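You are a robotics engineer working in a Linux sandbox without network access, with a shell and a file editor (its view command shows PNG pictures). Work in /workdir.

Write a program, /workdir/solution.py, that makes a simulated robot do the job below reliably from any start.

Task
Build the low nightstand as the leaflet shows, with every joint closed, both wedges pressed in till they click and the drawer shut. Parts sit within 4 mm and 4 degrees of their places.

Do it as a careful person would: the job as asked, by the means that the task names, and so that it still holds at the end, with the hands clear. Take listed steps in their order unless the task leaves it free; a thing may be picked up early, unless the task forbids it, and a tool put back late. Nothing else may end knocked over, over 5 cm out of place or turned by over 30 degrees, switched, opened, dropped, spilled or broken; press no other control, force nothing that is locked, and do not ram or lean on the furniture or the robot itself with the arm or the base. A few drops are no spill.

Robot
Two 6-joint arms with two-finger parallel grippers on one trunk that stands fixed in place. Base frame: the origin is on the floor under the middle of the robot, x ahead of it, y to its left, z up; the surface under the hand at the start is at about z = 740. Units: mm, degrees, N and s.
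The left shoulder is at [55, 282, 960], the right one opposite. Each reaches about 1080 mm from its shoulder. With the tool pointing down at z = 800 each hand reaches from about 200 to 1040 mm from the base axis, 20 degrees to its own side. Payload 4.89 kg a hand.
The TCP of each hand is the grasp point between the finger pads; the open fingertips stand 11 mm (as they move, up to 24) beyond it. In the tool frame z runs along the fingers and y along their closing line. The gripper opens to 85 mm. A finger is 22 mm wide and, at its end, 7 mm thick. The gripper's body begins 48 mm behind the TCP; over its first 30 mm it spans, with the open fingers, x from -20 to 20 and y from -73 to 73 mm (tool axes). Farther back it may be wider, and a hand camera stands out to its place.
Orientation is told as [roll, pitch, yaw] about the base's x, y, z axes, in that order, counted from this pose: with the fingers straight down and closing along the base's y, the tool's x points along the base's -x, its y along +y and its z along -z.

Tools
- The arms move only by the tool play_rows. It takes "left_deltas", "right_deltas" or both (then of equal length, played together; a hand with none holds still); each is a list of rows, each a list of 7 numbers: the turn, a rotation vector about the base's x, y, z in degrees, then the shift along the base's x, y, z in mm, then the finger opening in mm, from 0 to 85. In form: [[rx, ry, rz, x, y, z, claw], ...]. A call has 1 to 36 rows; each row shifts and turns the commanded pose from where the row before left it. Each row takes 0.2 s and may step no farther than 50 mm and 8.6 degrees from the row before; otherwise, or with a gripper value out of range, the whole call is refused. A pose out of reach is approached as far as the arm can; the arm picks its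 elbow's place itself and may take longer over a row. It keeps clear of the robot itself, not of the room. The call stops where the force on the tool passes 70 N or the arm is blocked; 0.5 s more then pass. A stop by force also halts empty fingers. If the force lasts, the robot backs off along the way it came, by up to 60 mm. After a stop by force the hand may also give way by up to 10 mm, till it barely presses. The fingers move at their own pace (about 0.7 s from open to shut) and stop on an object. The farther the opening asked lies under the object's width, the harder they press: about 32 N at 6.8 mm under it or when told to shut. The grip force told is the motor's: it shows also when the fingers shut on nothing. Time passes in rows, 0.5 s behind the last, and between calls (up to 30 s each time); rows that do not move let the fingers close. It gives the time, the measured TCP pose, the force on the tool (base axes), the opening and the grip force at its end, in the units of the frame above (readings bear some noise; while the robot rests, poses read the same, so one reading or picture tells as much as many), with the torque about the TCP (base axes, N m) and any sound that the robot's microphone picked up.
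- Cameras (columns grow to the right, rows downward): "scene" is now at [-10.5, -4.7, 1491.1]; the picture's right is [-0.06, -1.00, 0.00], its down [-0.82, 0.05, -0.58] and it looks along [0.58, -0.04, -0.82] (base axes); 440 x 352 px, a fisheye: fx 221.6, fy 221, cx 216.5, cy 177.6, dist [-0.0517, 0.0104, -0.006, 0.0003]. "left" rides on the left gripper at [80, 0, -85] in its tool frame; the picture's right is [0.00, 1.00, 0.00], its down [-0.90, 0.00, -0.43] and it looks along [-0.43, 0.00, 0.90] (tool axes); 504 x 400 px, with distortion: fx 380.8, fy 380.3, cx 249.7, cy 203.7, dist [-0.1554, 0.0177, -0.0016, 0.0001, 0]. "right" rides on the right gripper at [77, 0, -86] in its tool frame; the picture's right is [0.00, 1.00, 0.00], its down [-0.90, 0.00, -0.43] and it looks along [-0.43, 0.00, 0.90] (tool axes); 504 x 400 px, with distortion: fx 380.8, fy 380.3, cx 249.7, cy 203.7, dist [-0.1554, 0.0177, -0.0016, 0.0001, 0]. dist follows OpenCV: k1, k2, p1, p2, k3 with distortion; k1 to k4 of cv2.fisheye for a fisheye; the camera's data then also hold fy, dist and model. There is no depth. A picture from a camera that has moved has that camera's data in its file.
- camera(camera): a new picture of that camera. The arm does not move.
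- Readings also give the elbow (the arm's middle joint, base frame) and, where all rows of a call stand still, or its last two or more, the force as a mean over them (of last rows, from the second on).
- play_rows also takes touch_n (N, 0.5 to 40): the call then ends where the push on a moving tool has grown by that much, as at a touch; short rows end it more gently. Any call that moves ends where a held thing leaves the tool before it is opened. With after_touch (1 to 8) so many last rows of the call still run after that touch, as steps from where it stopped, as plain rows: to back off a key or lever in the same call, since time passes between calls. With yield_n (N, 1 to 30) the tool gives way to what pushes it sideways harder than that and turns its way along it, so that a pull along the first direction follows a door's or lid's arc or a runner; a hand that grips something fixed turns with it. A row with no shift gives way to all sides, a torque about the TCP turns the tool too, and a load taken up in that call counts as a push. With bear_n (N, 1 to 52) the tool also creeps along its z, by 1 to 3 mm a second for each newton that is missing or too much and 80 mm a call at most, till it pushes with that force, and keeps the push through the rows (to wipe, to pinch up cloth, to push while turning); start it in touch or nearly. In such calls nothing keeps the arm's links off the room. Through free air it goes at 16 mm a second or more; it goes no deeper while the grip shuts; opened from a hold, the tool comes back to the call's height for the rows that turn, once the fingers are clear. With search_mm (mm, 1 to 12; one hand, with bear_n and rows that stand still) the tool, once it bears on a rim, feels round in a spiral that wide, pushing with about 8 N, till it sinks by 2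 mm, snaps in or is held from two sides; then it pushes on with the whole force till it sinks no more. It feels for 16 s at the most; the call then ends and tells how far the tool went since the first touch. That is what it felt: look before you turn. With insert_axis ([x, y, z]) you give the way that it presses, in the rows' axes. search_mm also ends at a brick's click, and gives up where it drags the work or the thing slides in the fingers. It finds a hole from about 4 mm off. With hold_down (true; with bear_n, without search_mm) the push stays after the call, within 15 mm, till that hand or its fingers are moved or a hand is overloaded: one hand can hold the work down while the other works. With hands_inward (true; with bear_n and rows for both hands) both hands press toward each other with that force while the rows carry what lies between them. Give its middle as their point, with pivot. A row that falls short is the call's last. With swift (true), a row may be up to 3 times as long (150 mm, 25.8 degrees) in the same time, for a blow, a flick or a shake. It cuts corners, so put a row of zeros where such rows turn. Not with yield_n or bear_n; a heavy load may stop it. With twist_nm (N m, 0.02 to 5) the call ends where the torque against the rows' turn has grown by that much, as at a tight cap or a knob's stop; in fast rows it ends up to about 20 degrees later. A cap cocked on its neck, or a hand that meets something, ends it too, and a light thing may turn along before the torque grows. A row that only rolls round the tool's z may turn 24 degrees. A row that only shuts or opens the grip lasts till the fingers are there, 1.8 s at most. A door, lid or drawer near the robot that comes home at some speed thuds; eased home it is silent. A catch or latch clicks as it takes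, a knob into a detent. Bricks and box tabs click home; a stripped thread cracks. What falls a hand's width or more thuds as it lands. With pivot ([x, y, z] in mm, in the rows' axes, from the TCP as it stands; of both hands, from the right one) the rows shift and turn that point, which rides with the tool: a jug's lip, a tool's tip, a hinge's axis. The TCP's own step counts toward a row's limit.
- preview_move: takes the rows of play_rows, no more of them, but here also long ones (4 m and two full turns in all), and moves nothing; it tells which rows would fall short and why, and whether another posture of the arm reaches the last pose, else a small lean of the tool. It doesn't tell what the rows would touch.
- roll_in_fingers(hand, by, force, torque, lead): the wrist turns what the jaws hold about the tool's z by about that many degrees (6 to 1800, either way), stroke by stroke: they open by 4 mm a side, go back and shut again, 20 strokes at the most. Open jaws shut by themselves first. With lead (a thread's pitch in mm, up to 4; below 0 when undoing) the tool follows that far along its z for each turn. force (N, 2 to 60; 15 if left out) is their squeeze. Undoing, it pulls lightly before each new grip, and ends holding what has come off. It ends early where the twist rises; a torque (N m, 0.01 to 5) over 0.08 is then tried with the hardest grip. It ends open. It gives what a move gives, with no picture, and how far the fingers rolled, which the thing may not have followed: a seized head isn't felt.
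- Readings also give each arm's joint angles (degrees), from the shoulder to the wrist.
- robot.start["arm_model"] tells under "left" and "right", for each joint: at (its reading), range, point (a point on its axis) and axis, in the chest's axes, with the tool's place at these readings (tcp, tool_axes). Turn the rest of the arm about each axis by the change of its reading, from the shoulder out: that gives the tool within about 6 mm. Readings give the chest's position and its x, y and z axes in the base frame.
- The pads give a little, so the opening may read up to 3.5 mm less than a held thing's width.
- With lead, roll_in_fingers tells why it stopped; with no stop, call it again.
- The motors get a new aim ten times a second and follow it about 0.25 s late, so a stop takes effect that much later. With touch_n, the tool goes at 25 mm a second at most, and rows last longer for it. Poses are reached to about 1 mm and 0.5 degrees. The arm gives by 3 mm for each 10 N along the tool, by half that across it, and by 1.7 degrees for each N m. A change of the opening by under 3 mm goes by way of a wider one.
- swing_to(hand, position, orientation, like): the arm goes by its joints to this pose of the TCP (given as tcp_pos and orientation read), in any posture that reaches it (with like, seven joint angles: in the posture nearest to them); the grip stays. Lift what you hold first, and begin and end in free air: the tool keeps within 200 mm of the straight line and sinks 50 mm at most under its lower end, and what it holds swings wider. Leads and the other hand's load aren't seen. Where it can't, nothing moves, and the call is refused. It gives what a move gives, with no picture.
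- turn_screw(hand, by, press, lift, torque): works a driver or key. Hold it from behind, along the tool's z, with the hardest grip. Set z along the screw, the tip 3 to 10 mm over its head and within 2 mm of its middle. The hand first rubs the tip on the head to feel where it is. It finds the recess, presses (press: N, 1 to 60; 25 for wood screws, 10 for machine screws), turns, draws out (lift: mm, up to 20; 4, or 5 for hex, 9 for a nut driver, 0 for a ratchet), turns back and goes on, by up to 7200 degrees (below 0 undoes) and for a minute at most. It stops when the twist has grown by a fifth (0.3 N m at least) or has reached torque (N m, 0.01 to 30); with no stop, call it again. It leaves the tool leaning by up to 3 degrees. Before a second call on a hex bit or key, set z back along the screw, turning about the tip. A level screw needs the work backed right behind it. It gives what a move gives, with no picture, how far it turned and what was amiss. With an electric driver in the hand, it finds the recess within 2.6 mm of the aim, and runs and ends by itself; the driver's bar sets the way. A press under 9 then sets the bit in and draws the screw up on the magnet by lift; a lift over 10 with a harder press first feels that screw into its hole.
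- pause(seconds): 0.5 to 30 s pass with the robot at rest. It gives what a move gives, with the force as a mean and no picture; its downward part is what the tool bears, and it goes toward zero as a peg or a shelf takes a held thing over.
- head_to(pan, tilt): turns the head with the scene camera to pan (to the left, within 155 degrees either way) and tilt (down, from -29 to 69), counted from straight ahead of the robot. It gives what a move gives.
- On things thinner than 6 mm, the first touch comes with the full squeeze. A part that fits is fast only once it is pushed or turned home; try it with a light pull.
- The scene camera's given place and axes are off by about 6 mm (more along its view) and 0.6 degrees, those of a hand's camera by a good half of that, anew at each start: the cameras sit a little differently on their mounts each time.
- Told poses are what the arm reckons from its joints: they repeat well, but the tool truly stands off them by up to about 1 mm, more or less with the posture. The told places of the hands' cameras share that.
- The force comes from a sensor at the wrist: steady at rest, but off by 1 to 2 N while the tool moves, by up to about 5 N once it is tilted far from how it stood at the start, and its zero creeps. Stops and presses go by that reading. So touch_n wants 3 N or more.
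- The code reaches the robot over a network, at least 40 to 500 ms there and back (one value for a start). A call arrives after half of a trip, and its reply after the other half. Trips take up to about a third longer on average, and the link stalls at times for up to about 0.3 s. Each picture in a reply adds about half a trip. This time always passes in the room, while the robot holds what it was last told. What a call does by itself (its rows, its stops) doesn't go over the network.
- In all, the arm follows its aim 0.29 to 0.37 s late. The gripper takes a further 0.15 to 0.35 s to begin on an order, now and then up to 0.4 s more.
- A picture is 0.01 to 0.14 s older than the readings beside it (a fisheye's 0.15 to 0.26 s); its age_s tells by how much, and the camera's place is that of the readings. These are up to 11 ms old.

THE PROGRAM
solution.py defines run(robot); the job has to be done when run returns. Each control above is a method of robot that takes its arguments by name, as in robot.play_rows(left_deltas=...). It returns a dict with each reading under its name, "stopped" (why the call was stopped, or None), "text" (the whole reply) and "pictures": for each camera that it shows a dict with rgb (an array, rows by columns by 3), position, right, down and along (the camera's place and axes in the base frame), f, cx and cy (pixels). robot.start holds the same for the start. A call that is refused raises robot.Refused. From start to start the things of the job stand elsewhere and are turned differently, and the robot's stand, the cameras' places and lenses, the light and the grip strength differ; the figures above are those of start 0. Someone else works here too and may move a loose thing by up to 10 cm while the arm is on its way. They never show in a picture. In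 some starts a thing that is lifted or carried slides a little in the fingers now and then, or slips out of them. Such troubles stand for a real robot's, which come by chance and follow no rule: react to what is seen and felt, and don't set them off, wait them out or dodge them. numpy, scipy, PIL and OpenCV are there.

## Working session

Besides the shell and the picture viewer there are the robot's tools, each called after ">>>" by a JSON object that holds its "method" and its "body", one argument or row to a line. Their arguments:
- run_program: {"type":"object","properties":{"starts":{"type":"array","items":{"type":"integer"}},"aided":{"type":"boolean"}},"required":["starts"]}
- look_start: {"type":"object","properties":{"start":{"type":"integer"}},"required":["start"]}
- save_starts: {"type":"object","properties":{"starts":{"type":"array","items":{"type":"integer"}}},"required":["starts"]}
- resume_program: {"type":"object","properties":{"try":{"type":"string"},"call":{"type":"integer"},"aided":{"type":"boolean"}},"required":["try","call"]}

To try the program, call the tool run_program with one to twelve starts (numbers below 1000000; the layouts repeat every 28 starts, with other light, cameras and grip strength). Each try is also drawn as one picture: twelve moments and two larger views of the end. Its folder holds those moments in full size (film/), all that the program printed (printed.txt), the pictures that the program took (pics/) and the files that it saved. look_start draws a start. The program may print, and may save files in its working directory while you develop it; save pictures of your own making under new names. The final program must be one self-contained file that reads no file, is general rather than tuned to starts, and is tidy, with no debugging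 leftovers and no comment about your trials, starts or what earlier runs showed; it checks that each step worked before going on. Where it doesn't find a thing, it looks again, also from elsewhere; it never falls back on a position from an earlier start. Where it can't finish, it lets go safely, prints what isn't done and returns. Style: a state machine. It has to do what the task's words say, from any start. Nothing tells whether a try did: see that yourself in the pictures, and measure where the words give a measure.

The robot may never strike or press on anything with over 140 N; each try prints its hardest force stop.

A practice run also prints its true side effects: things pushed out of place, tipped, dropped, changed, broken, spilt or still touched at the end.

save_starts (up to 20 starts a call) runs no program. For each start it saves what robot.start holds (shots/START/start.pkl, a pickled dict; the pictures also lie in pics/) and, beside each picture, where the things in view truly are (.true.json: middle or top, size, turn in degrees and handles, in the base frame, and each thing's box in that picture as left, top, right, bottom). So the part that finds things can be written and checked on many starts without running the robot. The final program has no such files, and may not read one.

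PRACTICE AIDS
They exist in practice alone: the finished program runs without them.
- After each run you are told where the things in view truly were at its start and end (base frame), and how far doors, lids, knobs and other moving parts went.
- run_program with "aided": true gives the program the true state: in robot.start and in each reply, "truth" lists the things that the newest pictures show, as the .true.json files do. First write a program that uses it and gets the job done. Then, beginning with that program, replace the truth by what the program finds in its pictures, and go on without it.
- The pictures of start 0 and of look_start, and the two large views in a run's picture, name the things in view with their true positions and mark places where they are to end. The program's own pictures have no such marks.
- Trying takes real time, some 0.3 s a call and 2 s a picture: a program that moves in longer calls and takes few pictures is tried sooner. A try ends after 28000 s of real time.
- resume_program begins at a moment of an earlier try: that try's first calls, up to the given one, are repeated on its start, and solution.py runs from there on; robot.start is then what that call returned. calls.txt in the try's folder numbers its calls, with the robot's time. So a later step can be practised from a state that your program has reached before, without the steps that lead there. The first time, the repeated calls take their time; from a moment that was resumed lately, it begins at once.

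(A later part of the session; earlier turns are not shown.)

```bash
cd /workdir; cat src/a_geometry.py src/b_parts.py
```

```text
import collections
import copy
import enum
import functools
import itertools

import cv2
import numpy as np
from scipy.optimize import least_squares
from scipy.sparse.csgraph import dijkstra
from scipy.spatial import ConvexHull
from scipy.spatial.transform import Rotation

# ---------------------------------------------------------------------------
# Frames (4 x 4 matrices; mm and degrees)
# ---------------------------------------------------------------------------
X, Y, Z = np.eye(3)
TOOL_DOWN = np.diag([-1.0, 1.0, -1.0])
inv = np.linalg.inv
norm = np.linalg.norm


def frame(rotation=None, origin=(0, 0, 0)):
    out = np.eye(4)
    if rotation is not None:
        out[:3, :3] = rotation
    out[:3, 3] = origin
    return out


def shift(x=0.0, y=0.0, z=0.0):
    return frame(None, (x, y, z))


def turn(vector):
    return Rotation.from_rotvec(np.array(vector, float), degrees=True).as_matrix()


def spin(axis, degrees):
    return frame(turn(np.asarray(axis) * degrees))


def turn_vector(rotation):
    return Rotation.from_matrix(rotation).as_rotvec(degrees=True)


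def small_move(six):
    """The frame, or frames, for a shift and a turn vector."""
    out = np.zeros(six.shape[:-1] + (4, 4))
    out[..., :3, :3], out[..., :3, 3], out[..., 3, 3] = turn(six[..., 3:]), six[..., :3], 1
    return out


def moved(pose, by):
    """The pose shifted along the axes that it is given in."""
    return frame(pose[:3, :3], pose[:3, 3] + by)


def place(pose, points):
    return np.asarray(points, float) @ pose[:3, :3].T + pose[:3, 3]


def unit(vector):
    return np.asarray(vector, float) / norm(vector)


def wrap(degrees):
    return (degrees + 180.0) % 360.0 - 180.0


def heading(pose):
    return np.degrees(np.arctan2(pose[1, 0], pose[0, 0]))


def gap(a, b):
    """Distance and angle between two poses."""
    return norm(a[:3, 3] - b[:3, 3]), norm(turn_vector(a[:3, :3] @ b[:3, :3].T))


def blend(a, b, share):
    rotation = turn(share * turn_vector(b[:3, :3] @ a[:3, :3].T)) @ a[:3, :3]
    return frame(rotation, a[:3, 3] + share * (b[:3, 3] - a[:3, 3]))


def tool_at(origin, lean=0.0, yaw=0.0, roll=0.0):
    """A tool that points down, is leant forward, then yawed, and is rolled about its own z."""
    return frame(turn(Z * yaw) @ turn(-Y * lean) @ TOOL_DOWN @ turn(Z * roll), origin)


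def tool_along(origin, pointing, camera_side):
    """A tool with its fingers along one direction and its camera toward another."""
    z = unit(pointing)
    x = unit(np.asarray(camera_side, float) - z * np.dot(camera_side, z))
    return frame(np.column_stack([x, np.cross(z, x), z]), origin)


# ---------------------------------------------------------------------------
# Shapes: boxes (x0, x1, y0, y1, z0, z1) with boxes cut out of them
# ---------------------------------------------------------------------------
class Shape:
    def __init__(self, solids, cuts=()):
        self.solids = np.sort(np.reshape(np.array(solids, float), (-1, 3, 2)), 2)
        self.cuts = np.sort(np.reshape(np.array(cuts, float), (-1, 3, 2)), 2)
        self.lines = [np.unique(np.concatenate([self.solids, self.cuts])[:, a]) for a in range(3)]
        self.boxes = self._merge(self._cells()) if len(cuts) else self.solids
        self.low, self.high = self.boxes[:, :, 0].min(0), self.boxes[:, :, 1].max(0)
        self.middle = (self.low + self.high) / 2
        self.corners = np.array([c for box in self.boxes for c in itertools.product(*box)])
        volumes = np.diff(self.boxes).prod((1, 2))
        self.volume, self.centroid = volumes.sum(), np.average(self.boxes.mean(2), 0, volumes)

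    def _cells(self):
        """Which cells of the grid of all box faces are filled."""
        middles = np.stack(np.meshgrid(*[(g[1:] + g[:-1]) / 2 for g in self.lines], indexing="ij"), -1)

        def within(boxes):
            cell = middles[..., None, :]
            return ((cell > boxes[:, :, 0]) & (cell < boxes[:, :, 1])).all(-1).any(-1)

        return within(self.solids) & ~within(self.cuts)

    def _merge(self, left):
        boxes = []
        while left.any():
            low = np.argwhere(left)[0]
            high = low + 1
            for axis in (2, 1, 0):
                while high[axis] < left.shape[axis]:
                    high[axis] += 1
                    if not left[tuple(map(slice, low, high))].all():
                        high[axis] -= 1
                        break
            left[tuple(map(slice, low, high))] = False
            boxes.append([(self.lines[a][low[a]], self.lines[a][high[a]]) for a in range(3)])
        return np.array(boxes)

    def edges(self):
        filled, edges = np.pad(self._cells(), 1), []
        for a in range(3):
            b, c = (a + 1) % 3, (a + 2) % 3
            cells = np.transpose(filled, (a, b, c)).astype(int)
            around = cells[:, 1:, 1:] + cells[:, :-1, 1:] + cells[:, 1:, :-1] + cells[:, :-1, :-1]
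            for j, k in np.ndindex(around.shape[1:]):
                steps = np.diff(around[:, j, k] % 2)
                for first, last in zip(np.flatnonzero(steps > 0), np.flatnonzero(steps < 0)):
                    edge = np.zeros((2, 3))
                    edge[:, a] = self.lines[a][[first, last]]
                    edge[:, b], edge[:, c] = self.lines[b][j], self.lines[c][k]
                    edges.append(edge)
        return np.array(edges)

    def rests(self):
        """The ways to lie on a level surface: (rotation, degrees of tilt that it takes to topple)."""
        rests = []
        for plane in np.unique(ConvexHull(self.corners).equations.round(5), axis=0):
            rotation = Rotation.align_vectors([-Z], [plane[:3]])[0].as_matrix()
            corners = (self.corners - self.centroid) @ rotation.T
            height = -corners[:, 2].min()
            foot = ConvexHull(corners[corners[:, 2] < 0.1 - height, :2])
            steadiness = np.degrees(np.arctan2(-foot.equations[:, 2].max(), height))
            if steadiness > 4:
                rests.append((rotation, steadiness))
        return sorted(rests, key=lambda rest: -rest[1])

    def lying(self, rotation, spot):
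        """The pose, so turned, that has its centroid over the spot and its lowest point at the spot's height."""
        pose = frame(rotation, spot - rotation @ self.centroid)
        pose[2, 3] = spot[2] - (self.corners @ rotation[2]).min()
        return pose

    def edge_points(self, spacing, margin=1.0):
        """Points along all edges, with the edges' directions."""
        points, directions = [], []
        for start, end in self.edges:
            length = norm(end - start)
            if length > 2 * margin + 1:
                count = max(1, round((length - 2 * margin) / spacing))
                along = margin + (np.arange(count) + 0.5) * (length - 2 * margin) / count
                points.append(start + np.outer(along / length, end - start))
                directions.append(np.tile((end - start) / length, (count, 1)))
        return np.concatenate(points), np.concatenate(directions)

    def distance(self, points):
        """Distance from points in the shape's frame; below 0 inside."""
        p = points[:, None, :]
        out = np.maximum(self.boxes[:, :, 0] - p, p - self.boxes[:, :, 1])
        return (norm(np.maximum(out, 0), axis=2) + np.minimum(out.max(2), 0)).min(1)

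    def hides(self, eye, points):
        """Which points lie behind the shape, seen from the eye (all in the shape's frame)."""
        rays = points - eye
        rays[np.abs(rays) < 1e-9] = 1e-9
        cuts = (self.boxes - eye[:, None])[None] / rays[:, None, :, None]
        enter = np.minimum(cuts[..., 0], cuts[..., 1]).max(2)
        leave = np.maximum(cuts[..., 0], cuts[..., 1]).min(2)
        length = norm(rays, axis=1)[:, None]
        return (((np.minimum(leave, 1) - enter) * length > 0.05) & (leave > 0)
                & ((1 - enter) * length > 0.6)).any(1)


def mirrored(boxes):
    return [(x0, x1, -y1, -y0, z0, z1) for x0, x1, y0, y1, z0, z1 in boxes]


class Solids:
    """Boxes with rounded edges, for collision checks. A leading array axis may count poses."""

    def __init__(self, centres, axes, halves, radii):
        count = centres.shape[:-1]
        self.centres, self.axes = centres, np.broadcast_to(axes, count + (3, 3))
        self.halves, self.radii = np.broadcast_to(halves, count + (3,)), np.broadcast_to(radii, count)

    @classmethod
    def of(cls, shape, poses):
        rotations = poses[..., None, :3, :3]
        centres = (rotations @ shape.boxes.mean(2)[..., None])[..., 0] + poses[..., None, :3, 3]
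        return cls(centres, rotations, np.diff(shape.boxes)[..., 0] / 2, 0.0)

    @classmethod
    def rods(cls, starts, ends, radii):
        length = norm(ends - starts, axis=-1, keepdims=True)
        z = (ends - starts) / length
        x = np.cross(z, [0.31, 0.57, 0.76])
        x /= norm(x, axis=-1, keepdims=True)
        return cls((starts + ends) / 2, np.stack([x, np.cross(z, x), z], -1), length * Z / 2, np.array(radii))

    @classmethod
    def joined(cls, groups):
        axis = groups[0].radii.ndim - 1
        return cls(*[np.concatenate([getattr(group, name) for group in groups], axis)
                     for name in ("centres", "axes", "halves", "radii")])

    def over(self, count):
        """The arrays with a leading axis of so many poses."""
        size = (count, self.radii.shape[-1])
        return [np.broadcast_to(a, size + tail) for a, tail in
                ((self.centres, (3,)), (self.axes, (3, 3)), (self.halves, (3,)), (self.radii, ()))]

    def clearance(self, other, cap):
        """For each pose the least gap to the other solids (by separating axes), up to the cap."""
        count = len(self.centres) if self.radii.ndim > 1 else 1
        (ca, ra, ha, sa), (cb, rb, hb, sb) = self.over(count), other.over(count)
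        local = (ca[:, :, None, None, :] - cb[:, None, :, None, :]) @ rb[:, None]
        rough = (norm(np.maximum(np.abs(local[..., 0, :]) - hb[:, None], 0), axis=-1)
                 - (norm(ha, axis=-1) + sa)[:, :, None] - sb[:, None])
        n, i, j = np.nonzero(rough < cap)
        out = np.full(count, float(cap))
        if len(n):
            a, b = ra[n, i].swapaxes(1, 2), rb[n, j].swapaxes(1, 2)
            apart = ca[n, i] - cb[n, j]
            outside = local[n, i, j] - np.clip(local[n, i, j], -hb[n, j, None], hb[n, j, None])
            ways = np.concatenate([a, b, np.cross(a[:, :, None], b[:, None]).reshape(-1, 9, 3), outside @ b], 1)
            length = norm(ways, axis=2, keepdims=True)
            ways = np.where(length > 1e-6, ways / np.maximum(length, 1e-6), a[:, :1])
            gaps = (np.abs(ways @ apart[..., None]) - np.abs(ways @ ra[n, i]) @ ha[n, i, :, None]
                    - np.abs(ways @ rb[n, j]) @ hb[n, j, :, None])
            np.minimum.at(out, n, gaps.max((1, 2)) - sa[n, i] - sb[n, j])
        return out


# ---------------------------------------------------------------------------
# The parts, each in the axes of the finished nightstand: x to its back, y to its left, z up
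# ---------------------------------------------------------------------------
BASE = Shape([(-125, 125, -150, 150, 0, 38)],
             [(102, 118, 123, 143, 3, 38), (102, 118, -143, -123, 3, 38), (-95, 125, -116, 116, 0, 16)])
POST = Shape([(-15, 15, -17, 17, 0, 270), (-8, 8, -10, 10, -34, 298)],
             [(-4.4, 4.4, 10, 17, 0, 270), (-2.3, 2.3, -10, 10, 282, 298)])
BOARD = Shape([(-4, 4, -121.5, 121.5, 0, 90)])
ARM_SOLIDS = [(-216, 15, -17, 17, 0, 28), (-216, -15.2, -17, -1, -80, 0), (-211, -20, -1, 27, -10, 0),
              (-215, -20, -1, 33, -80, -73), (-215, -20, -1, 17.5, -73, -60)]
ARM_CUTS = [(-8.2, 8.2, -10.3, 10.3, 0, 28), (-140, -60, 9, 17, 0, 28)]
RIGHT_ARM = Shape(ARM_SOLIDS, ARM_CUTS)
LEFT_ARM = Shape(mirrored(ARM_SOLIDS), mirrored(ARM_CUTS))
WEDGE = Shape([(-3, 3, -9.5, 9.5, 0, 34)])
PANEL = Shape([(-114.5, 114.5, -114.5, 114.5, 0, 14), (-37, 37, 114.5, 122.5, 0, 14), (-37, 37, -122.5, -114.5, 0, 14)])
DRAWER = Shape([(-18, 0, -150, 150, 0, 99.5), (0, 195, -112.8, 112.8, 0, 52)], [(0, 187, -104.5, 104.5, 5, 52)])
WEDGE_BLOCK = Shape([(-20, 20, -60, 60, 0, 20)])
PANEL_SLOT = 75.0
RACK = Shape([(-70, 70, -100, 100, 0, 27)],
             [(-70, 70, y - 4.5, y + 4.5, 6, 27) for y in (-75, -25, 25)] + [(-70, 70, PANEL_SLOT - 7.5, PANEL_SLOT + 7.5, 6, 27)])
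TABLE_Z = 740.0
TABLE = Shape([(690, 1400, -740, 553, TABLE_Z - 60, TABLE_Z)])
BACKDROP = Shape([(1175, 1400, -740, -100, TABLE_Z, 1150), (1350, 1400, -900, 900, TABLE_Z, 1800)])


class Thing:
    """Something on the table, or in a hand, or seated in the base (its carrier)."""

    def __init__(self, name, shape, pose):
        self.name, self.shape, self.local, self.carrier = name, shape, pose, None
        self.rested = None                   # where it lay before it was picked up
        self.clamped = self.held_width = 0   # the width between the faces that are gripped, and the opening read

    @property
    def pose(self):
        return self.local if self.carrier is None else self.carrier.pose @ self.local

    @pose.setter
    def pose(self, pose):
        self.local = pose if self.carrier is None else inv(self.carrier.pose) @ pose

    @property
    def middle(self):
        return place(self.pose, self.shape.middle)

    @property
    def corners(self):
        return place(self.pose, self.shape.corners)

    def strayed(self, pose):
        """How far the corner has moved that has moved most since the thing had this pose."""
        return norm(self.corners - place(pose, self.shape.corners), axis=1).max()

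    def pass_to(self, carrier):
        pose = self.pose
        self.carrier = carrier
        self.pose = pose
```

```bash
cd /workdir; cat src/c_vision.py
```

```text
# ---------------------------------------------------------------------------
# Seeing: the edges of known shapes are fitted to the pictures
# ---------------------------------------------------------------------------
WAYS = 8   # the directions of edges that are told apart


def edge_strengths(tones):
    """For each of the directions, how strongly each pixel shows an edge that runs so."""
    gx, gy = cv2.Sobel(tones, -1, 1, 0) / 8, cv2.Sobel(tones, -1, 0, 1) / 8
    xx, xy, yy = (gx * gx).sum(2), (gx * gy).sum(2), (gy * gy).sum(2)
    angles = np.arange(WAYS, dtype=np.float32)[:, None, None] * np.float32(2 * np.pi / WAYS)
    mean, swing = (xx + yy) / 2 + 1e-8, (xx - yy) / 2 * np.cos(angles) + xy * np.sin(angles)
    return np.maximum(np.sqrt(np.abs(mean - swing)) - np.sqrt(np.abs(mean + swing)), 0)


def way_of(directions):
    return np.round(np.arctan2(directions[:, 1], directions[:, 0]) / np.pi * WAYS).astype(int) % WAYS


class View:
    """A picture, the lens that took it and where that stood."""

    def __init__(self, picture, hand=None):
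        axes = np.column_stack([picture["right"], picture["down"], picture["along"]])
        self.told = frame(Rotation.from_matrix(axes).as_matrix(), picture["position"])
        self.hand, self.own_error = hand, np.zeros(6)
        self.pose = self.told @ small_move(hand.mount_error) if hand else self.told
        self.focal = np.array([picture["f"], picture.get("fy", picture["f"])])
        self.centre = np.array([picture["cx"], picture["cy"]])
        self.dist = np.array(picture["dist"], float)
        self.fisheye = picture.get("model") == "fisheye"
        self.rgb = np.asarray(picture["rgb"])
        self.size = np.array(self.rgb.shape[1::-1])
        logs = np.log(cv2.GaussianBlur(self.rgb.astype(np.float32), (0, 0), 0.6) + 40)
        self.tones = np.dstack([logs.mean(2), 1.2 * (logs[..., 0] - logs[..., 2]),
                                1.2 * (logs[..., 1] - logs.mean(2))]).astype(np.float32)
        self.screens, self.maps = [], {}

    def from_pose(self, pose):
        """The same lens standing elsewhere."""
        view = copy.copy(self)
        view.pose = pose
        return view

    def project(self, points):
        """Pixels of points in the base frame, and which of them fall in the picture."""
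        q = (points - self.pose[:3, 3]) @ self.pose[:3, :3]
        depth = np.maximum(q[..., 2], 1e-3)
        x, y = q[..., 0] / depth, q[..., 1] / depth
        r2 = x * x + y * y
        if self.fisheye:
            r = np.sqrt(r2) + 1e-9
            angle = np.arctan(r)
            scale = angle * np.polyval([*self.dist[::-1], 1], angle * angle) / r
            flat, fair = np.stack([x * scale, y * scale], -1), r2 < 6
        else:
            k1, k2, p1, p2, k3 = self.dist
            fair, r2 = r2 < 1.3, np.minimum(r2, 1.3)
            scale = 1 + r2 * (k1 + r2 * (k2 + r2 * k3))
            flat = np.stack([x * scale + 2 * p1 * x * y + p2 * (r2 + 2 * x * x),
                             y * scale + 2 * p2 * x * y + p1 * (r2 + 2 * y * y)], -1)
        pixels = flat * self.focal + self.centre
        return pixels, fair & (q[..., 2] > 20) & (pixels > 3).all(-1) & (pixels < self.size - 4).all(-1)

    def sees(self, points, things):
        """Which points are in the picture and not behind a hand or one of the (shape, pose) things."""
        seen = self.project(points)[1]
        for shape, pose in itertools.chain(things, self.screens):
            if seen.any():
                back = inv(pose)
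                seen[seen] = ~shape.hides(place(back, self.pose[:3, 3]), place(back, points[seen]))
        return seen

    def across(self, points, directions):
        """Pixels of edge points, the edges' normals in the picture, and which edges show their length."""
        pixels = self.project(points)[0]
        along = self.project(points + directions)[0] - pixels
        length = norm(along, axis=-1) + 1e-9
        head_on = length * norm(points - self.pose[:3, 3], axis=-1) / self.focal[0] < 0.3
        return pixels, np.stack([-along[..., 1], along[..., 0]], -1) / length[..., None], ~head_on

    def edge_maps(self, blur):
        """For each direction a picture of how well an edge that runs so shows within so many pixels."""
        if blur not in self.maps:
            self.maps[blur] = np.array([cv2.blur(cv2.dilate((255 * edges / (edges + 0.02)).astype(np.uint8),
                                                            np.ones((blur, blur))), (blur, blur))
                                        for edges in edge_strengths(self.tones)])
        return self.maps[blur]

    def find_edges(self, pixels, normals, span):
        """The offset along each normal to the likeliest edge within the span, and its strength."""
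        steps = np.arange(-span - 1.5, span + 1.6, 0.5)
        sideways = np.stack([normals[:, 1], -normals[:, 0]], -1)
        grid = (pixels[:, None, None] + steps[None, :, None, None] * normals[:, None, None]
                + np.array([-2.0, -1, 0, 1, 2])[None, None, :, None] * sideways[:, None, None])
        grid = grid.reshape(len(pixels), -1, 2).astype(np.float32)
        profile = cv2.remap(self.tones, grid[..., 0], grid[..., 1], cv2.INTER_CUBIC,
                            borderMode=cv2.BORDER_REPLICATE).reshape(len(pixels), len(steps), 5, 3).mean(2)
        slope = norm(profile[:, 4:] - profile[:, :-4], axis=2) / 2
        before, here, after = slope[:, :-2], slope[:, 1:-1], slope[:, 2:]
        offsets = steps[3:-3]
        score = ((here >= before) & (here > after)) * here / (here + 0.05) * np.exp(-(offsets / span) ** 2)
        rows, best = np.arange(len(pixels)), score.argmax(1)
        before, here, after = before[rows, best], here[rows, best], after[rows, best]
        fine = 0.25 * (before - after) / np.minimum(before - 2 * here + after, -1e-9)
        return offsets[best] + np.clip(fine, -0.25, 0.25), here * (score[rows, best] > 0)


class Outline:
    """The edge points of a thing that a view should show, with their pixels, the edges' normals there,
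    and how far each edge moves along its normal for a shift of the point (px/mm)."""

    def __init__(self, view, thing, things):
        pose, shape = thing.pose, thing.shape
        scale = max(shape.distance(place(inv(pose), view.pose[None, :3, 3]))[0], 110) / view.focal[0]
        local, directions = shape.edge_points(6 * scale, 2 * scale)
        points = place(pose, local)
        pixels, normals, lengthwise = view.across(points, directions @ pose[:3, :3].T)
        keep = view.sees(points, [(t.shape, t.pose) for t in {thing, *things}]) & lengthwise
        self.points, self.pixels, self.normals = points[keep], pixels[keep], normals[keep]
        self.slopes = np.stack([((view.project(self.points + 0.1 * axis)[0] - self.pixels) * self.normals).sum(1)
                                for axis in np.eye(3)], 1) * 10

    def slopes_in(self, pivot):
        """How far the edges move for a small move of the thing, given in the pivot's frame."""
        turning = np.cross(self.points - pivot[:3, 3], self.slopes) * np.radians(1)
        return np.hstack([self.slopes @ pivot[:3, :3], turning @ pivot[:3, :3]])


class EdgeMatch(Outline):
    """An outline with, for each point, the offset to the edge found near it (px) and a weight."""

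    def __init__(self, view, thing, things, span):
        super().__init__(view, thing, things)
        self.offsets = self.weights = np.zeros(0)
        if len(self.points):
            self.offsets, strength = view.find_edges(self.pixels, self.normals, span)
            self.weights = (np.clip((strength - 0.008) / 0.04, 0, 1)
                            * np.clip(1 - (self.offsets / max(1.2 * span, 1.5)) ** 2, 0, 1) ** 2)


def support(views, members, things):
    """How many edge points of the members the views should show, and the share that they do show."""
    matches = [EdgeMatch(view, member, things, 1.5) for view in views for member in members]
    count = sum(len(match.weights) for match in matches)
    return count, sum(match.weights.sum() for match in matches) / max(count, 1)


RESTING = (30, 30, 0.05, 0.01, 0.01, 15)   # how far a thing on a level surface may be from its guess,
SETTLED = (3, 3, 0.05, 0.01, 0.01, 1.5)    # one that has been seen there before,
SEATED = (1.5, 1.5, 1, 0.6, 0.6, 1)        # one in its joint,
ASKEW = (3, 3, 3, 2, 2, 2)                 # one that leans on something,
HELD = (4, 1, 4, 0.5, 5, 0.5)              # one between the pads, in the tool's axes,
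UNSURE = (40, 1, 40, 0.5, 10, 0.5)         # and one that may have been moved just before they shut
MOUNT_SPREAD = np.array([5, 5, 5, 0.6, 0.6, 0.6])
VIEW_SPREAD = np.array([0.8, 0.8, 0.8, 0.08, 0.08, 0.08])
EDGE_NOISE, FEW_POINTS = 1.5, 12
SHOWN, WELL_SHOWN = 0.55, 0.75   # shares of a thing's edges that the pictures show if it is where it is thought to be


def pivot_of(thing):
    """The frame that a thing's leeway is given in."""
    if isinstance(thing.carrier, Hand):
        return thing.carrier.pose @ shift(z=10)
    return frame(thing.carrier and thing.carrier.pose[:3, :3], thing.middle)


def knowledge(view, spreads, things):
    """What a view tells about small moves of the things, whatever its own error: an information matrix."""
    blocks = []
    for i, thing in enumerate(spreads):
        outline = Outline(view, thing, things)
        blocks.append(np.zeros((len(outline.points), 6 * len(spreads) + 6)))
        blocks[-1][:, 6 * i:6 * i + 6], blocks[-1][:, -6:] = outline.slopes_in(pivot_of(thing)), outline.slopes_in(view.pose)
    normal = np.vstack(blocks).T @ np.vstack(blocks) * 0.5 / EDGE_NOISE ** 2
    return normal[:-6, :-6] - normal[:-6, -6:] @ np.linalg.solve(normal[-6:, -6:] + np.diag(VIEW_SPREAD ** -2), normal[-6:, :-6])


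class Question:
    """Where points of the first of some things are, as against the nearest of the others if there are any.
    The rows of scales weigh the directions: each is a direction over the error that it tolerates."""

    def __init__(self, spreads, things, points, scales=np.eye(3)):
        self.spreads, self.things, self.points = spreads, things, np.asarray(points)
        self.known = np.diag(np.concatenate(list(spreads.values())) ** -2.0)
        asked, *others = spreads
        moves = np.zeros((len(points), 3, len(spreads), 6))
        for move, point in zip(moves, self.points):
            nearest = sorted(others, key=lambda other: norm(other.middle - point))[:1]
            for thing, sign in zip([asked, *nearest], (1, -1)):
                axes, lever = pivot_of(thing)[:3, :3], point - pivot_of(thing)[:3, 3]
                move[:, list(spreads).index(thing)] = sign * np.hstack([axes, np.radians(np.cross(axes.T, lever).T)])
        self.moves = (scales @ moves.reshape(len(points), 3, -1)).reshape(-1, len(self.known))

    def add(self, view):
        self.known = self.known + knowledge(view, self.spreads, self.things)

    def doubt(self, view=None):
        """The uncertainty that is left, or would be with a further view, as a share of what is tolerated."""
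        known = self.known + (knowledge(view, self.spreads, self.things) if view else 0)
        return float(np.sqrt(np.sum(self.moves @ inv(known) * self.moves) / len(self.points)))


def fit(views, spreads, things, spans=(4, 3, 2, 1.5, 1.5), calibrate=False):
    """Moves things until their edges lie on those in the views. spreads gives for each of them the
    leeway (mm and degrees) in the axes of its carrier, or else of the room. What a thing carries
    moves with it. With calibrate, the errors of the cameras' mounts are found as well."""
    pivots = {thing: pivot_of(thing) for thing in spreads}
    rests = {thing: inv(pivots[thing]) @ thing.pose for thing in spreads}
    errors = {thing: np.zeros(6) for thing in spreads}
    leeway = dict(spreads)
    for view in views:
        errors[view], leeway[view] = view.own_error, VIEW_SPREAD
        if calibrate:
            errors[view.hand], leeway[view.hand] = view.hand.mount_error.copy(), MOUNT_SPREAD
    columns = {key: np.arange(6) + 6 * i for i, key in enumerate(errors)}
    prior = np.concatenate([1.0 / np.square(leeway[key]) for key in errors])
    for span in spans:
        normal, pull = np.diag(prior), -prior * np.concatenate(list(errors.values()))
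        for view, thing in itertools.product(views, spreads):
            for member in [thing] + [t for t in things if t.carrier is thing and t not in spreads]:
                match = EdgeMatch(view, member, things, span)
                by_camera = -match.slopes_in(view.pose)
                keys = [thing, view] + [view.hand] * calibrate
                slopes = np.hstack([match.slopes_in(pivots[thing]), by_camera] + [by_camera] * calibrate)
                weighted, at = slopes.T * match.weights / EDGE_NOISE ** 2, np.concatenate([columns[k] for k in keys])
                normal[np.ix_(at, at)] += weighted @ slopes
                pull[at] += weighted @ match.offsets
        step = np.linalg.solve(normal, pull)
        for key in errors:
            errors[key] += step[columns[key]]
        for thing in spreads:
            thing.pose = pivots[thing] @ small_move(errors[thing]) @ rests[thing]
        for view in views:
            if calibrate:
                view.hand.mount_error = errors[view.hand].copy()
            view.pose = view.told @ small_move(view.hand.mount_error) @ small_move(errors[view])


def likely_poses(views, thing, reach, things):
    """The few poses within the reach (in the axes of the thing's pivot) that lay its outline best on edges."""
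    pivot, random, outlines = pivot_of(thing), np.random.default_rng(0), [Outline(view, thing, things) for view in views]
    slopes = np.vstack([outline.slopes_in(pivot) for outline in outlines])
    if len(slopes) < FEW_POINTS:
        return []
    some, reach = slice(None, None, len(slopes) // 150 + 1), np.maximum(reach, 0.01)
    moves = random.uniform(-1, 1, (4000, 2, 3)) * random.uniform(0, 1, (4000, 2, 3))
    moves = (moves @ thing.pose[:3, :3].T @ pivot[:3, :3]).reshape(-1, 6) * reach
    for blur, kept in ((9, 40), (5, 25), (3, 3)):
        shifts, scores = pivot @ small_move(moves) @ inv(pivot), -0.03 * norm(moves / reach, axis=1)
        for view, outline in zip(views, outlines):
            pixels, inside = view.project(outline.points[some] @ shifts[:, :3, :3].swapaxes(1, 2) + shifts[:, None, :3, 3])
            columns, rows = np.moveaxis(np.where(inside[..., None], pixels + 0.5, 0).astype(int), -1, 0)
            shown = view.edge_maps(blur)[way_of(outline.normals[some, ::-1] * (1, -1)), rows, columns] / 255
            scores += ((shown - 0.35) * inside).sum(1) / len(slopes[some])
        order = np.argsort(-scores)[:900]
        if thing.carrier is None:
            order = order[~intrudes(thing, things, shifts[order] @ thing.pose, 1 + blur)]
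        metric = np.linalg.cholesky(slopes.T @ slopes / len(slopes) / blur ** 2 + np.diag((reach / 8) ** -2))
        best = []
        while len(order) and len(best) < kept:
            best.append(order[0])
            order = order[norm((moves[order] - moves[order[0]]) @ metric, axis=1) > 8 / blur]
        if not best:
            return []
        moves = np.vstack([moves[best], *(moves[best] + random.normal(0, 0.6, (40, len(best), 6)) @ inv(metric))])
    return list(shifts[best] @ thing.pose)


def intrudes(thing, things, poses=None, depth=3):
    """For each of the poses, or else for its own, whether a thing would reach so far into another."""
    others = [Solids.of(other.shape, other.pose) for other in things if thing not in (other, other.carrier)]
    poses = thing.pose[None] if poses is None else poses
    if not others:
        return np.zeros(len(poses), bool)
    return Solids.of(thing.shape, poses).clearance(Solids.joined(others), 1) < -depth


def refit(views, thing, spread, things, guesses=()):
    """Fits a thing from where it should be, from the guessed poses and from likely ones, and keeps
    the fit that shows best. Gives the count and the share of the edge points shown."""
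    before, best, held = thing.pose, None, isinstance(thing.carrier, Hand)
    loose = thing.carrier is None and spread[2] < 1
    reach = np.array((90, 0, 90, 0, 25, 0) if held else (110, 110, 0, 0, 0, 25) if loose else 3 * np.array(spread))
    tried = []
    for _ in range(3):
        start = thing.pose
        for pose in [before, *guesses, *likely_poses(views, thing, reach, things)]:
            corners = place(pose, thing.shape.corners)
            if all(np.abs(corners - other).max() > 2 for other in tried):
                thing.pose = pose
                fit(views, {thing: spread}, things, (6, 4, 3, 2, 1.5))
                tried += [corners, thing.corners]
                count, share = support(views, [thing], things)
                score = count * (share - 0.5) - thing.strayed(before) / 25
                if best is None or score > best[0] + 0.04 * abs(best[0]) + 1 and not (loose and intrudes(thing, things)):
                    best = score, thing.pose, count, share
        thing.pose = best[1]
        if thing.strayed(start) < 8:
            break
    return best[2:]


class Plan:
    """What the views show of a level patch of the room, as seen from straight above."""
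    CELL = 2.0

    def __init__(self, views, middle, reach, known):
        self.cells = int(reach / self.CELL)
        steps = np.arange(-self.cells, self.cells + 1) * self.CELL
        self.ground = np.stack(np.meshgrid(middle[0] + steps, middle[1] + steps), -1)
        self.views = [(view, self._open_pixels(view, known), self._woodiness(view)) for view in views]
        self.levels = {}

    @staticmethod
    def _open_pixels(view, known):
        mask = np.ones(view.rgb.shape[:2], np.float32)
        for shape, pose in [(t.shape, t.pose) for t in known] + view.screens:
            for box in shape.boxes:
                corners = place(pose, list(itertools.product(*box)))
                ahead = (corners - view.pose[:3, 3]) @ view.pose[:3, 2] > 15
                if ahead.sum() > 2 and view.project(corners)[1].any():
                    hull = cv2.convexHull(view.project(corners[ahead])[0].clip(-2000, 2000).astype(np.int32))
                    cv2.fillConvexPoly(mask, hull, 0.0)
        return cv2.erode(mask, np.ones((3, 3)))

    @staticmethod
    def _woodiness(view):
        warmth = cv2.GaussianBlur(view.tones[..., 1], (0, 0), 1.0)
        return np.clip((warmth - np.percentile(warmth, 25) - 0.08) / 0.15, 0, 1)

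    def level(self, z):
        """Evidence, in the plane at this height, for an edge of each direction, and lastly for wood."""
        z = round(z)
        if z not in self.levels:
            total, weight = np.zeros((WAYS + 1, *self.ground.shape[:2]), np.float32), 0.0
            for view, open_pixels, wood in self.views:
                pixels, inside = view.project(np.dstack([self.ground, np.full(self.ground.shape[:2], z)]))
                pixels = pixels.astype(np.float32)
                tones, valid, wood = [cv2.remap(image, pixels, None, cv2.INTER_LINEAR)
                                      for image in (view.tones, open_pixels, wood)]
                valid = cv2.erode(valid * inside, np.ones((3, 3)))
                for way, edges in enumerate(edge_strengths(tones)):
                    total[way] += cv2.GaussianBlur(edges / (edges + 0.04), (0, 0), 0.8) * valid
                total[-1] += wood * valid
                weight = weight + valid
            total[:-1] = (total[:-1] + 0.03) / (weight + 0.3)
            total[-1] = (total[-1] + 0.15) / (weight + 0.3)
            self.levels[z] = total
        return self.levels[z]

    def candidates(self, shape, rotation, surface, yaws, count):
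        """The likeliest poses of a shape that rests on the surface so turned, and by one of the yaws."""
        lying = frame(rotation, -rotation @ shape.middle)
        lying[2, 3] += surface - place(lying, shape.corners)[:, 2].min()
        size = norm(shape.high - shape.low)
        points, directions = shape.edge_points(size / 22)
        above = place(inv(lying), [0, 0, 1e5])
        shown = ~shape.hides(above, points + 0.8 * lying[2, :3]) & (np.abs(directions @ lying[2, :3]) < 0.5)
        points, directions = place(lying, points[shown]), directions[shown] @ rotation.T
        tops = place(lying, shape.boxes.mean(2)[:, None] + np.diff(shape.boxes)[:, None, :, 0] * np.array(
            [0.5 * lying[2, :3] + (1 - np.abs(lying[2, :3])) * f for f in np.linspace(-0.4, 0.4, 5)])).reshape(-1, 3)
        margin = int(size / 2 / self.CELL) + 1
        width = 2 * (self.cells - margin) + 1
        found = []
        for yaw in yaws:
            turned = turn(Z * yaw)
            score = np.zeros((width, width), np.float32)
            for group, layers, worth in ((points, way_of(directions @ turned.T), 1.0), (tops, [-1] * len(tops), 0.25)):
                for (x, y, z), layer in zip(group @ turned.T, layers):
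                    i, j = margin + round(y / self.CELL), margin + round(x / self.CELL)
                    score += self.level(z)[layer, i:i + width, j:j + width] * (worth / len(group))
            for _ in range(2):
                i, j = np.unravel_index(score.argmax(), score.shape)
                found.append((score[i, j], frame(turned, (*self.ground[i + margin, j + margin], 0)) @ lying))
                score[max(i - 3, 0):i + 4, max(j - 3, 0):j + 4] = 0
        best = []
        for score, pose in sorted(found, key=lambda entry: -entry[0]):
            if len(best) < count and all(np.abs(place(pose, shape.corners) - place(other, shape.corners)).max() > 14
                                         for _, other in best):
                best.append((score, pose))
        return best
```

```bash
cd /workdir; cat src/a_kinematics.py src/d_motion.py src/e_bench.py
```

```text
# ---------------------------------------------------------------------------
# The robot's body
# ---------------------------------------------------------------------------
UPPER_ARM, FOREARM, WRIST_OFFSET, WRIST_LINK, TOOL_LENGTH = 425.0, 392.2, 134.0, 100.0, 242.0
JOINT_LOW = np.array([-60.0, -40, 0, -60, 16, -173])
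JOINT_HIGH = np.array([100.0, 100, 150, 265, 164, 173])
PAD_LENGTH, PAD_WIDTH = 37.5, 22.0
CAMERA_SHAPE = Shape([(66, 102, -20, 20, -118, -80), (38, 66, -10, 10, -128, -100)])


def tip_reach(opening):
    """How far the fingertips stand beyond the TCP."""
    return float(np.interp(opening, [0, 15, 34, 50, 60, 70, 85], [24.3, 24.1, 22.8, 20.6, 18.6, 16, 11]))


@functools.lru_cache(None)
def hand_shape(opening, slack=0.0):
    """The fingers and the gripper's body in the tool frame, grown by the slack."""
    w, tip, s = opening / 2, tip_reach(opening), slack
    finger = [(-11 - s, 11 + s, w - s, w + 7 + s, tip - 38, tip + s),
              (-11 - s, 11 + s, w + 7, w + 14 + s, tip - 38, tip - 6 + s),
              (-15 - s, 15 + s, w + 2 - s, w + 22 + s, tip - 50, tip - 29 + s),
              (-20 - s, 20 + s, w + 2 - s, w + 31.5 + s, tip - 66, tip - 43 + s)]
    body = [(-20 - s, 20 + s, -60 - 0.35 * w - s, 60 + 0.35 * w + s, -95, tip - 66 + s),
            (-38, 38, -38, 38, -135, -95), (-58, -35, -20, 20, -118, -76)]
    return Shape(finger + mirrored(finger) + body)


class Arm:
    """Kinematics of one arm with its elbow up; joint angles come six to a row."""

    def __init__(self, side):
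        self.mirror = np.array([1.0, 1.0 if side == "right" else -1.0, 1.0])
        self.shoulder = np.array([60.0, -420.0, 960.0])

    def _mirrored(self, poses):
        signs = np.append(self.mirror, 1)
        return poses * signs[:, None] * signs

    def _chain(self, joints):
        q = np.radians(joints).T[..., None]
        out, side = np.cos(q[0]) * X + np.sin(q[0]) * Y, np.cos(q[0]) * Y - np.sin(q[0]) * X
        elbow = self.shoulder + UPPER_ARM * (np.sin(q[1]) * out + np.cos(q[1]) * Z)
        wrist = elbow + FOREARM * (np.sin(q[1] + q[2]) * out + np.cos(q[1] + q[2]) * Z)
        pitch = q[1] + q[2] - q[3]
        link = np.cos(pitch) * out - np.sin(pitch) * Z
        z = np.cos(q[4]) * side - np.sin(q[4]) * (np.sin(pitch) * out + np.cos(pitch) * Z)
        x = -np.cos(q[5]) * link - np.sin(q[5]) * np.cross(z, link)
        return side, elbow, wrist, link, wrist + WRIST_OFFSET * side + WRIST_LINK * link, x, z

    def tools(self, joints):
        centre, x, z = self._chain(joints)[-3:]
        poses = np.tile(np.eye(4), (len(joints), 1, 1))
        poses[:, :3] = np.stack([x, np.cross(z, x), z, centre + TOOL_LENGTH * z], -1)
        return self._mirrored(poses)

    def joints(self, tools):
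        """Joint angles for the tool poses, and their slack: degrees within the limits, or half the spare reach."""
        tools = self._mirrored(tools)
        x, z = tools[:, :3, 0], tools[:, :3, 2]
        centre = tools[:, :3, 3] - TOOL_LENGTH * z - self.shoulder
        radius = np.maximum(norm(centre[:, :2], axis=1), WRIST_OFFSET + 1)
        swing = np.arctan2(centre[:, 1], centre[:, 0]) - np.arcsin(WRIST_OFFSET / radius)
        out = np.outer(np.cos(swing), X) + np.outer(np.sin(swing), Y)
        bend = np.arccos(np.clip((z * np.cross(Z, out)).sum(1), -1, 1))
        pitch = np.arctan2(-(z * out).sum(1), -z[:, 2])
        link = np.cos(pitch)[:, None] * out - np.outer(np.sin(pitch), Z)
        wrist = centre - WRIST_LINK * link
        far, high = (wrist * out).sum(1), wrist[:, 2]
        cosine = (far ** 2 + high ** 2 - UPPER_ARM ** 2 - FOREARM ** 2) / (2 * UPPER_ARM * FOREARM)
        elbow = np.arccos(np.clip(cosine, -1, 1))
        lift = np.arctan2(far, high) - np.arctan2(FOREARM * np.sin(elbow), UPPER_ARM + FOREARM * np.cos(elbow))
        roll = np.arctan2(-(x * np.cross(z, link)).sum(1), -(x * link).sum(1))
        joints = np.degrees(np.column_stack([swing, lift, elbow, lift + elbow - pitch, bend, roll]))
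        joints[:, 3] = wrap(joints[:, 3] - 100) + 100
        spare_reach = UPPER_ARM + FOREARM - 5 - np.hypot(far, high)
        return joints, np.minimum(np.minimum(joints - JOINT_LOW, JOINT_HIGH - joints).min(1), spare_reach / 2)

    def wrists(self, joints):
        """The two ends of the wrist: the tip of the forearm, and the root of the hand."""
        _, elbow, wrist, _, centre, _, _ = self._chain(joints)
        return np.stack([wrist + 0.1 * (wrist - elbow), centre], 1) * self.mirror

    def links(self, joints):
        """The upper arm and forearm, and the wrist, as two sets of solids."""
        side, elbow, wrist, link, centre, _, z = self._chain(joints)
        inner = wrist + WRIST_OFFSET * side
        long = [(self.shoulder + 138 * side, elbow + 138 * side, 56), (elbow + 10 * side, elbow + 150 * side, 60),
                (elbow + 4 * side, wrist + 0.1 * (wrist - elbow) + 4 * side, 60)]
        short = [(wrist - 12 * side, inner - 6 * side, 43), (inner - 10 * link, centre + 2 * link, 43),
                 (centre - 20 * z, centre + 110 * z, 42)]
        return [Solids.rods(np.stack([rod[0] for rod in rods], 1) * self.mirror,
                            np.stack([rod[1] for rod in rods], 1) * self.mirror, [rod[2] for rod in rods])
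                for rods in (long, short)]


# ---------------------------------------------------------------------------
# Moving the hands
# ---------------------------------------------------------------------------
JOINT_SWEEP = np.array([16.0, 15, 10, 6, 5, 3])   # mm that the hand or its load moves for a degree
SAFE_GAP = 22.0


class Trouble(Exception):
    """A step did not work out."""


class NoWay(Trouble):
    """A pose cannot be got to; nothing has moved."""


class Slipped(Trouble):
    """What a hand held has left it."""

    def __init__(self, hand):
        super().__init__(f"the {hand.load.name} slipped out of the {hand.side} hand")
        self.thing, hand.load = hand.load, None
        self.thing.pass_to(None)


class Space:
    """The room that one arm has among given solids, with a given opening and perhaps a part in its hand."""

    def __init__(self, arm, obstacles, opening, load=None):
        self.arm, self.obstacles, self.load = arm, obstacles, load
        self.hand = hand_shape(round(opening))

    def clearance(self, joints, cap=SAFE_GAP):
        tools = self.arm.tools(joints)
        long, short = self.arm.links(joints)
        front = [Solids.of(self.hand, tools), Solids.of(CAMERA_SHAPE, tools)]
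        gaps = []
        if self.load:
            front.append(Solids.of(self.load.shape, tools @ self.load.local))
            gaps.append(front[-1].clearance(short, cap))
        gaps.append(Solids.joined(front).clearance(long, cap))
        gaps.append(Solids.joined([long, short, *front]).clearance(self.obstacles, cap))
        return np.min(gaps, 0)

    def tool_clearance(self, tools, cap=SAFE_GAP):
        """The clearance at tool poses; far below 0 where they are out of reach."""
        joints, slack = self.arm.joints(np.asarray(tools))
        out = np.full(len(joints), -99.0)
        if (slack > 0).any():
            out[slack > 0] = self.clearance(joints[slack > 0], cap)
        return out

    def burdens(self, joints):
        """How far the load's middle is outside the part of the table that would catch it (mm),
        and what share of the pads' hold its weight takes up."""
        if not self.load:
            return np.zeros((len(joints), 2))
        poses = self.arm.tools(joints) @ self.load.local
        middles = (poses @ np.append(self.load.shape.centroid, 1))[:, :2]
        return np.column_stack([np.maximum(TABLE.low[:2] + 80 - middles, middles - TABLE.high[:2] + 80).max(1).clip(0),
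                                np.abs(poses[:, 2, :3] @ self.twist).clip(0.45)])

    def twist(self):
        return grasps_of(self.load.shape).with_held(self.load).twists[-1]

    def _waypoints(self, start, goal, spread, random):
        """Joint angles a straight step away from the ends, and near and above the direct ways between them."""
        shares = random.uniform(-0.15, 1.15, (350, 1)).clip(0, 1)
        scatter = random.normal(0, 0.6, (350, 6)) * spread * random.uniform(0.1, 1, (350, 1))
        rises = random.uniform(0, 2 * spread, 350)
        nodes = start + shares * (goal - start) + scatter / JOINT_SWEEP
        nodes[:, 1] -= rises / 14
        ends = self.arm.tools(np.array([start, goal]))
        tools = [moved(blend(*ends, share[0]), by[:3] + rise * Z) for share, by, rise in zip(shares[:200], scatter, rises)]
        nodes = random.permutation(np.vstack([nodes, self.arm.joints(np.array(tools))[0]]))
        retreats = [moved(end, length * unit(way + random.normal(0, spread / 600, 3))) for end in ends
                    for way in (Z, -X, -end[:3, 2], Z - end[:3, 2] - X, Y, -Y) for length in (45, 60 + spread)]
        nodes = np.vstack([self.arm.joints(np.array(retreats))[0], nodes])
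        return nodes[((nodes > JOINT_LOW) & (nodes < JOINT_HIGH)).all(1) & (nodes[:, 2] > 15)]

    def route(self, start, goal):
        """Corners of a free way through joint space, or None: the shortest way through a random roadmap."""
        ends = np.array([start, goal])
        end_gaps, burdens = self.clearance(ends), self.burdens(ends).max(0) + (25, 0.15)

        def free(joints):
            away = norm((joints[:, None] - ends) * JOINT_SWEEP, axis=2)
            needed = (end_gaps - 1.5 + 0.06 * np.maximum(away - 30, 0)).min(1).clip(None, SAFE_GAP - 2)
            return (self.clearance(joints) >= needed) & (self.burdens(joints) <= burdens).all(1)

        def passable(a, b):
            count = int(norm((b - a) * JOINT_SWEEP) / 16) + 2
            steps = np.linspace(a, b, count)
            return free(steps[2::5]).all() and free(steps).all() if count > 8 else free(steps).all()

        if passable(start, goal):
            return ends
        random, nodes, verdicts = np.random.default_rng(0), ends, {(0, 1): False}
        for spread in (70, 140, 220, 300, 140, 220):
            fresh = self._waypoints(start, goal, spread, random)
            nodes = np.vstack([nodes, fresh[free(fresh)][:70]])
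            lengths = np.triu(norm((nodes[:, None] - nodes) * JOINT_SWEEP, axis=2) + 30, 1) ** (1 + len(nodes) / 250)
            for edge, verdict in verdicts.items():
                lengths[edge] *= verdict
            for _ in range(120):
                before = dijkstra(lengths, False, 0, return_predecessors=True)[1]
                if before[1] < 0:
                    break
                way = [1]
                while way[-1]:
                    way.append(before[way[-1]])
                for edge in [tuple(sorted(pair)) for pair in zip(way, way[1:])]:
                    if edge not in verdicts:
                        verdicts[edge] = passable(*nodes[list(edge)])
                        lengths[edge] *= verdicts[edge]
                if all(verdicts[tuple(sorted(pair))] for pair in zip(way, way[1:])):
                    corners = [start]
                    while len(way) > 1:
                        way = way[:next(i for i, at in enumerate(way) if i == len(way) - 2 or passable(corners[-1], nodes[at])) + 1]
                        corners.append(nodes[way[-1]])
                    return np.array(corners)
        return None


class Hand:
    """One arm with its gripper and camera."""

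    def __init__(self, bench, side):
        self.bench, self.side, self.arm, self.load = bench, side, Arm(side), None
        self.bias, self.mount_error, self.sightings = np.zeros(3), np.zeros(6), []
        self.read(bench.robot.start)
        self.opening = min(self.width, 85.0)
        self.lens = View(bench.robot.start["pictures"][side])
        self._agree_with(self.lens)
        self.home = tool_at((500, 380, 1130) if side == "left" else (480, -600, 1130))

    def read(self, reply):
        position, angles, joints, width, force = [np.array(reply[f"{self.side}_{name}"], float) for name in (
            "tcp_pos", "orientation", "joint angles", "width", "wrist_force")]
        self.pose = frame(Rotation.from_euler("xyz", angles, degrees=True).as_matrix() @ TOOL_DOWN,
                          position + self.bias)
        self.joints, self.width, self.force = np.delete(joints, 2), float(width), force

    def _agree_with(self, view):
        """Finds the camera's told place on the hand, and the offset between the told places and the readings."""
        rotation = self.pose[:3, :3]
        self.sightings.append((np.hstack([np.eye(3), rotation]), view.told[:3, 3] - self.pose[:3, 3] + self.bias,
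                               rotation.T @ view.told[:3, :3]))
        slopes, offsets, turns = zip(*self.sightings)
        found = np.linalg.lstsq(np.vstack([*slopes, 0.3 * np.eye(3, 6)]), np.concatenate([*offsets, np.zeros(3)]), None)[0]
        self.bias, self.mount = found[:3], frame(Rotation.from_matrix(turns).mean().as_matrix(), found[3:])
        self.pose = view.told @ inv(self.mount)

    @property
    def other(self):
        return self.bench.left if self.side == "right" else self.bench.right

    def solids(self, joints=None, opening=None):
        """The whole arm as an obstacle, as it stands or at the given joint angles."""
        joints = (self.joints if joints is None else joints)[None]
        tools = self.arm.tools(joints)
        shapes = hand_shape(round(self.width if opening is None else opening)), CAMERA_SHAPE
        body = Solids.joined(self.arm.links(joints) + [Solids.of(shape, tools) for shape in shapes])
        return Solids(body.centres[0], body.axes[0], body.halves[0], body.radii[0])

    def screens(self, tool=None):
        """The hand, and the arm as it stands, as (shape, pose) things that hide others."""
        screens = [(hand_shape(round(self.width), 2.0), self.pose if tool is None else tool)]
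        if tool is None:
            links = Solids.joined(self.arm.links(self.joints[None]))
            screens += [(CAMERA_SHAPE, self.pose)] + [
                (Shape([np.outer(half + radius, (-1, 1))]), frame(axes, centre))
                for centre, axes, half, radius in zip(*[column[0, 2:] for column in links.over(1)])]
        return screens

    def space(self, opening=None, without=()):
        obstacles = Solids.joined([self.bench.solids([self.load, *without]), self.other.solids()])
        return Space(self.arm, obstacles, self.width if opening is None else opening, self.load)

    def play(self, poses, opening=None, **options):
        """Plays a row for each pose; tells why it was stopped, if it was."""
        if opening is not None:
            self.opening = float(np.clip(opening, 0, 85))
        rows = [[*map(float, turn_vector(b[:3, :3] @ a[:3, :3].T)), *map(float, b[:3, 3] - a[:3, 3]), self.opening]
                for a, b in zip([self.pose, *poses], poses)]
        for first in range(0, len(rows), 36):
            stopped = self.bench.call("play_rows", **{self.side + "_deltas": rows[first:first + 36]}, **options)["stopped"]
            if self.load and self.width < max(self.load.held_width - 3.5, self.load.held_width / 2):
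                raise Slipped(self)
            if stopped:
                return stopped
        return None

    def line(self, target, step=12.0, opening=None, **options):
        """A straight move of so many mm a row."""
        distance, angle = gap(self.pose, target)
        count = max(1, int(np.ceil(max(distance / step, angle / min(8, step / 3)))))
        return self.play([blend(self.pose, target, (i + 1) / count) for i in range(count)], opening, **options)

    def glide(self, target, step=12.0, opening=None, **options):
        """A straight move that is to meet nothing."""
        stopped = self.line(target, step, opening, **options)
        if stopped:
            raise Trouble(f"the {self.side} hand was stopped: {stopped}")

    def grip(self, opening):
        self.play([self.pose], opening)

    def travel(self, target, opening=None):
        """Goes to a pose by a free way, slowly where things are near."""
        goal, slack = self.arm.joints(target[None])
        if slack[0] < -1.5:
            raise NoWay(f"a pose is out of the {self.side} hand's reach")
        space = self.space(max(self.width, opening or 0))
        corners = space.route(self.arm.joints(self.pose[None])[0][0], goal[0]) if space.clearance(goal)[0] > -2 else None
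        if corners is None:
            raise NoWay(f"the {self.side} hand has no free way")
        poses = []
        for a, b in zip(corners, corners[1:]):
            joints = np.linspace(a, b, int(norm((b - a) * JOINT_SWEEP) / 4) + 2)
            tools = self.arm.tools(joints)
            shifts = norm(np.diff(tools[:, :3, 3], axis=0), axis=1)
            turns = norm(turn_vector(tools[1:, :3, :3] @ tools[:-1, :3, :3].swapaxes(1, 2)), axis=1)
            pace = np.interp(space.clearance(joints[1:], 50), [5, 50], [0.3, 1]) * (0.75 if self.load else 1)
            rows = np.append(0, np.cumsum(np.maximum(shifts / 46, turns / 8) / pace))
            count = int(np.ceil(rows[-1])) + 1
            marks = np.linspace(0, rows[-1], count + 1)[1:]
            if count > 2:
                marks = np.interp(np.arange(1, count + 1), [0, 1, count - 1, count], [0, 0.5, rows[-1] - 0.5, rows[-1]])
            poses += list(self.arm.tools(a + np.interp(marks, rows, np.linspace(0, 1, len(rows)))[:, None] * (b - a)))
        stopped = self.play(poses[:-1] + [target], opening)
        if stopped or gap(self.pose, target)[0] > 8:
            raise Trouble(f"the {self.side} hand did not get where it should: {stopped}")

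    def approach(self, target, opening=None):
        """Travels to where a piece of work begins, with the other hand out of the way."""
        self.other.park()
        self.bench.attempt = self, target
        self.travel(target, opening)

    def misgivings(self, tools):
        """Costs for tool poses that are like those from which a piece of work has failed."""
        return sum(3.0 * (norm(tools[:, :3, 3] - failed[:3, 3], axis=1) < 85)
                   * ((tools[:, :3, :3] * failed[:3, :3]).sum((1, 2)) > 2.96)
                   for hand, failed in self.bench.failed if hand is self)

    def park(self):
        if not self.load and gap(self.pose, self.home)[0] > 20:
            self.travel(self.home)

    def retreat(self):
        """Draws back from whatever the hand may be touching."""
        if not self.load and 2 < self.width and self.opening == 0:
            self.grip(self.width + 12)
        ways = [unit(way) for way in (-self.pose[:3, 2], Z, Z - self.pose[:3, 2], -X)]
        gaps = [self.space().tool_clearance([moved(self.pose, length * way) for length in (0, 10, 25, 45)]) for way in ways]
        best = int(np.argmax([row.sum() for row in gaps]))
        if gaps[best][0] < 15 and gaps[best][-1] > gaps[best][0]:
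            self.line(moved(self.pose, 45 * ways[best]), 8, touch_n=25)

    def tool_for(self, pose):
        """The tool pose that brings the load to this pose."""
        return pose @ inv(self.load.local)

    def view_from(self, tool):
        """What the camera would have in view with the tool at this pose."""
        view = self.lens.from_pose(tool @ self.mount @ small_move(self.mount_error))
        view.screens = self.screens(tool) + self.other.screens()
        return view

    def look(self):
        view = View(self.bench.call("camera", camera=self.side)["pictures"][self.side], self)
        self._agree_with(view)
        view.screens = self.screens(self.pose) + self.other.screens()
        return view


class Bench:
    """The robot's hands and what is known of the things before them."""

    def __init__(self, robot):
        self.robot = robot
        self.left, self.right = self.hands = Hand(self, "left"), Hand(self, "right")
        self.furniture = [Thing("table", TABLE, np.eye(4)), Thing("backdrop", BACKDROP, np.eye(4))]
        self.things, self.base = [], None
        self.attempt, self.failed = None, []   # (hand, pose) at the start of the latest piece of work, and of failed ones
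        self.clicks = 0

    def call(self, control, **arguments):
        try:
            reply = getattr(self.robot, control)(**arguments)
        except self.robot.Refused as refusal:
            raise Trouble(f"{control} was refused: {refusal}") from refusal
        self.clicks += "click" in reply["text"].lower()
        if "left_tcp_pos" in reply:
            for hand in self.hands:
                hand.read(reply)
        return reply

    def solids(self, without=()):
        return Solids.joined([Solids.of(thing.shape, thing.pose)
                              for thing in self.furniture + self.things if thing not in without])

    def loose(self, shape=None):
        """The parts that are not yet built in."""
        return [thing for thing in self.things if thing.shape not in (BASE, RACK, WEDGE_BLOCK)
                and thing.carrier is not self.base and shape in (None, thing.shape)]
```

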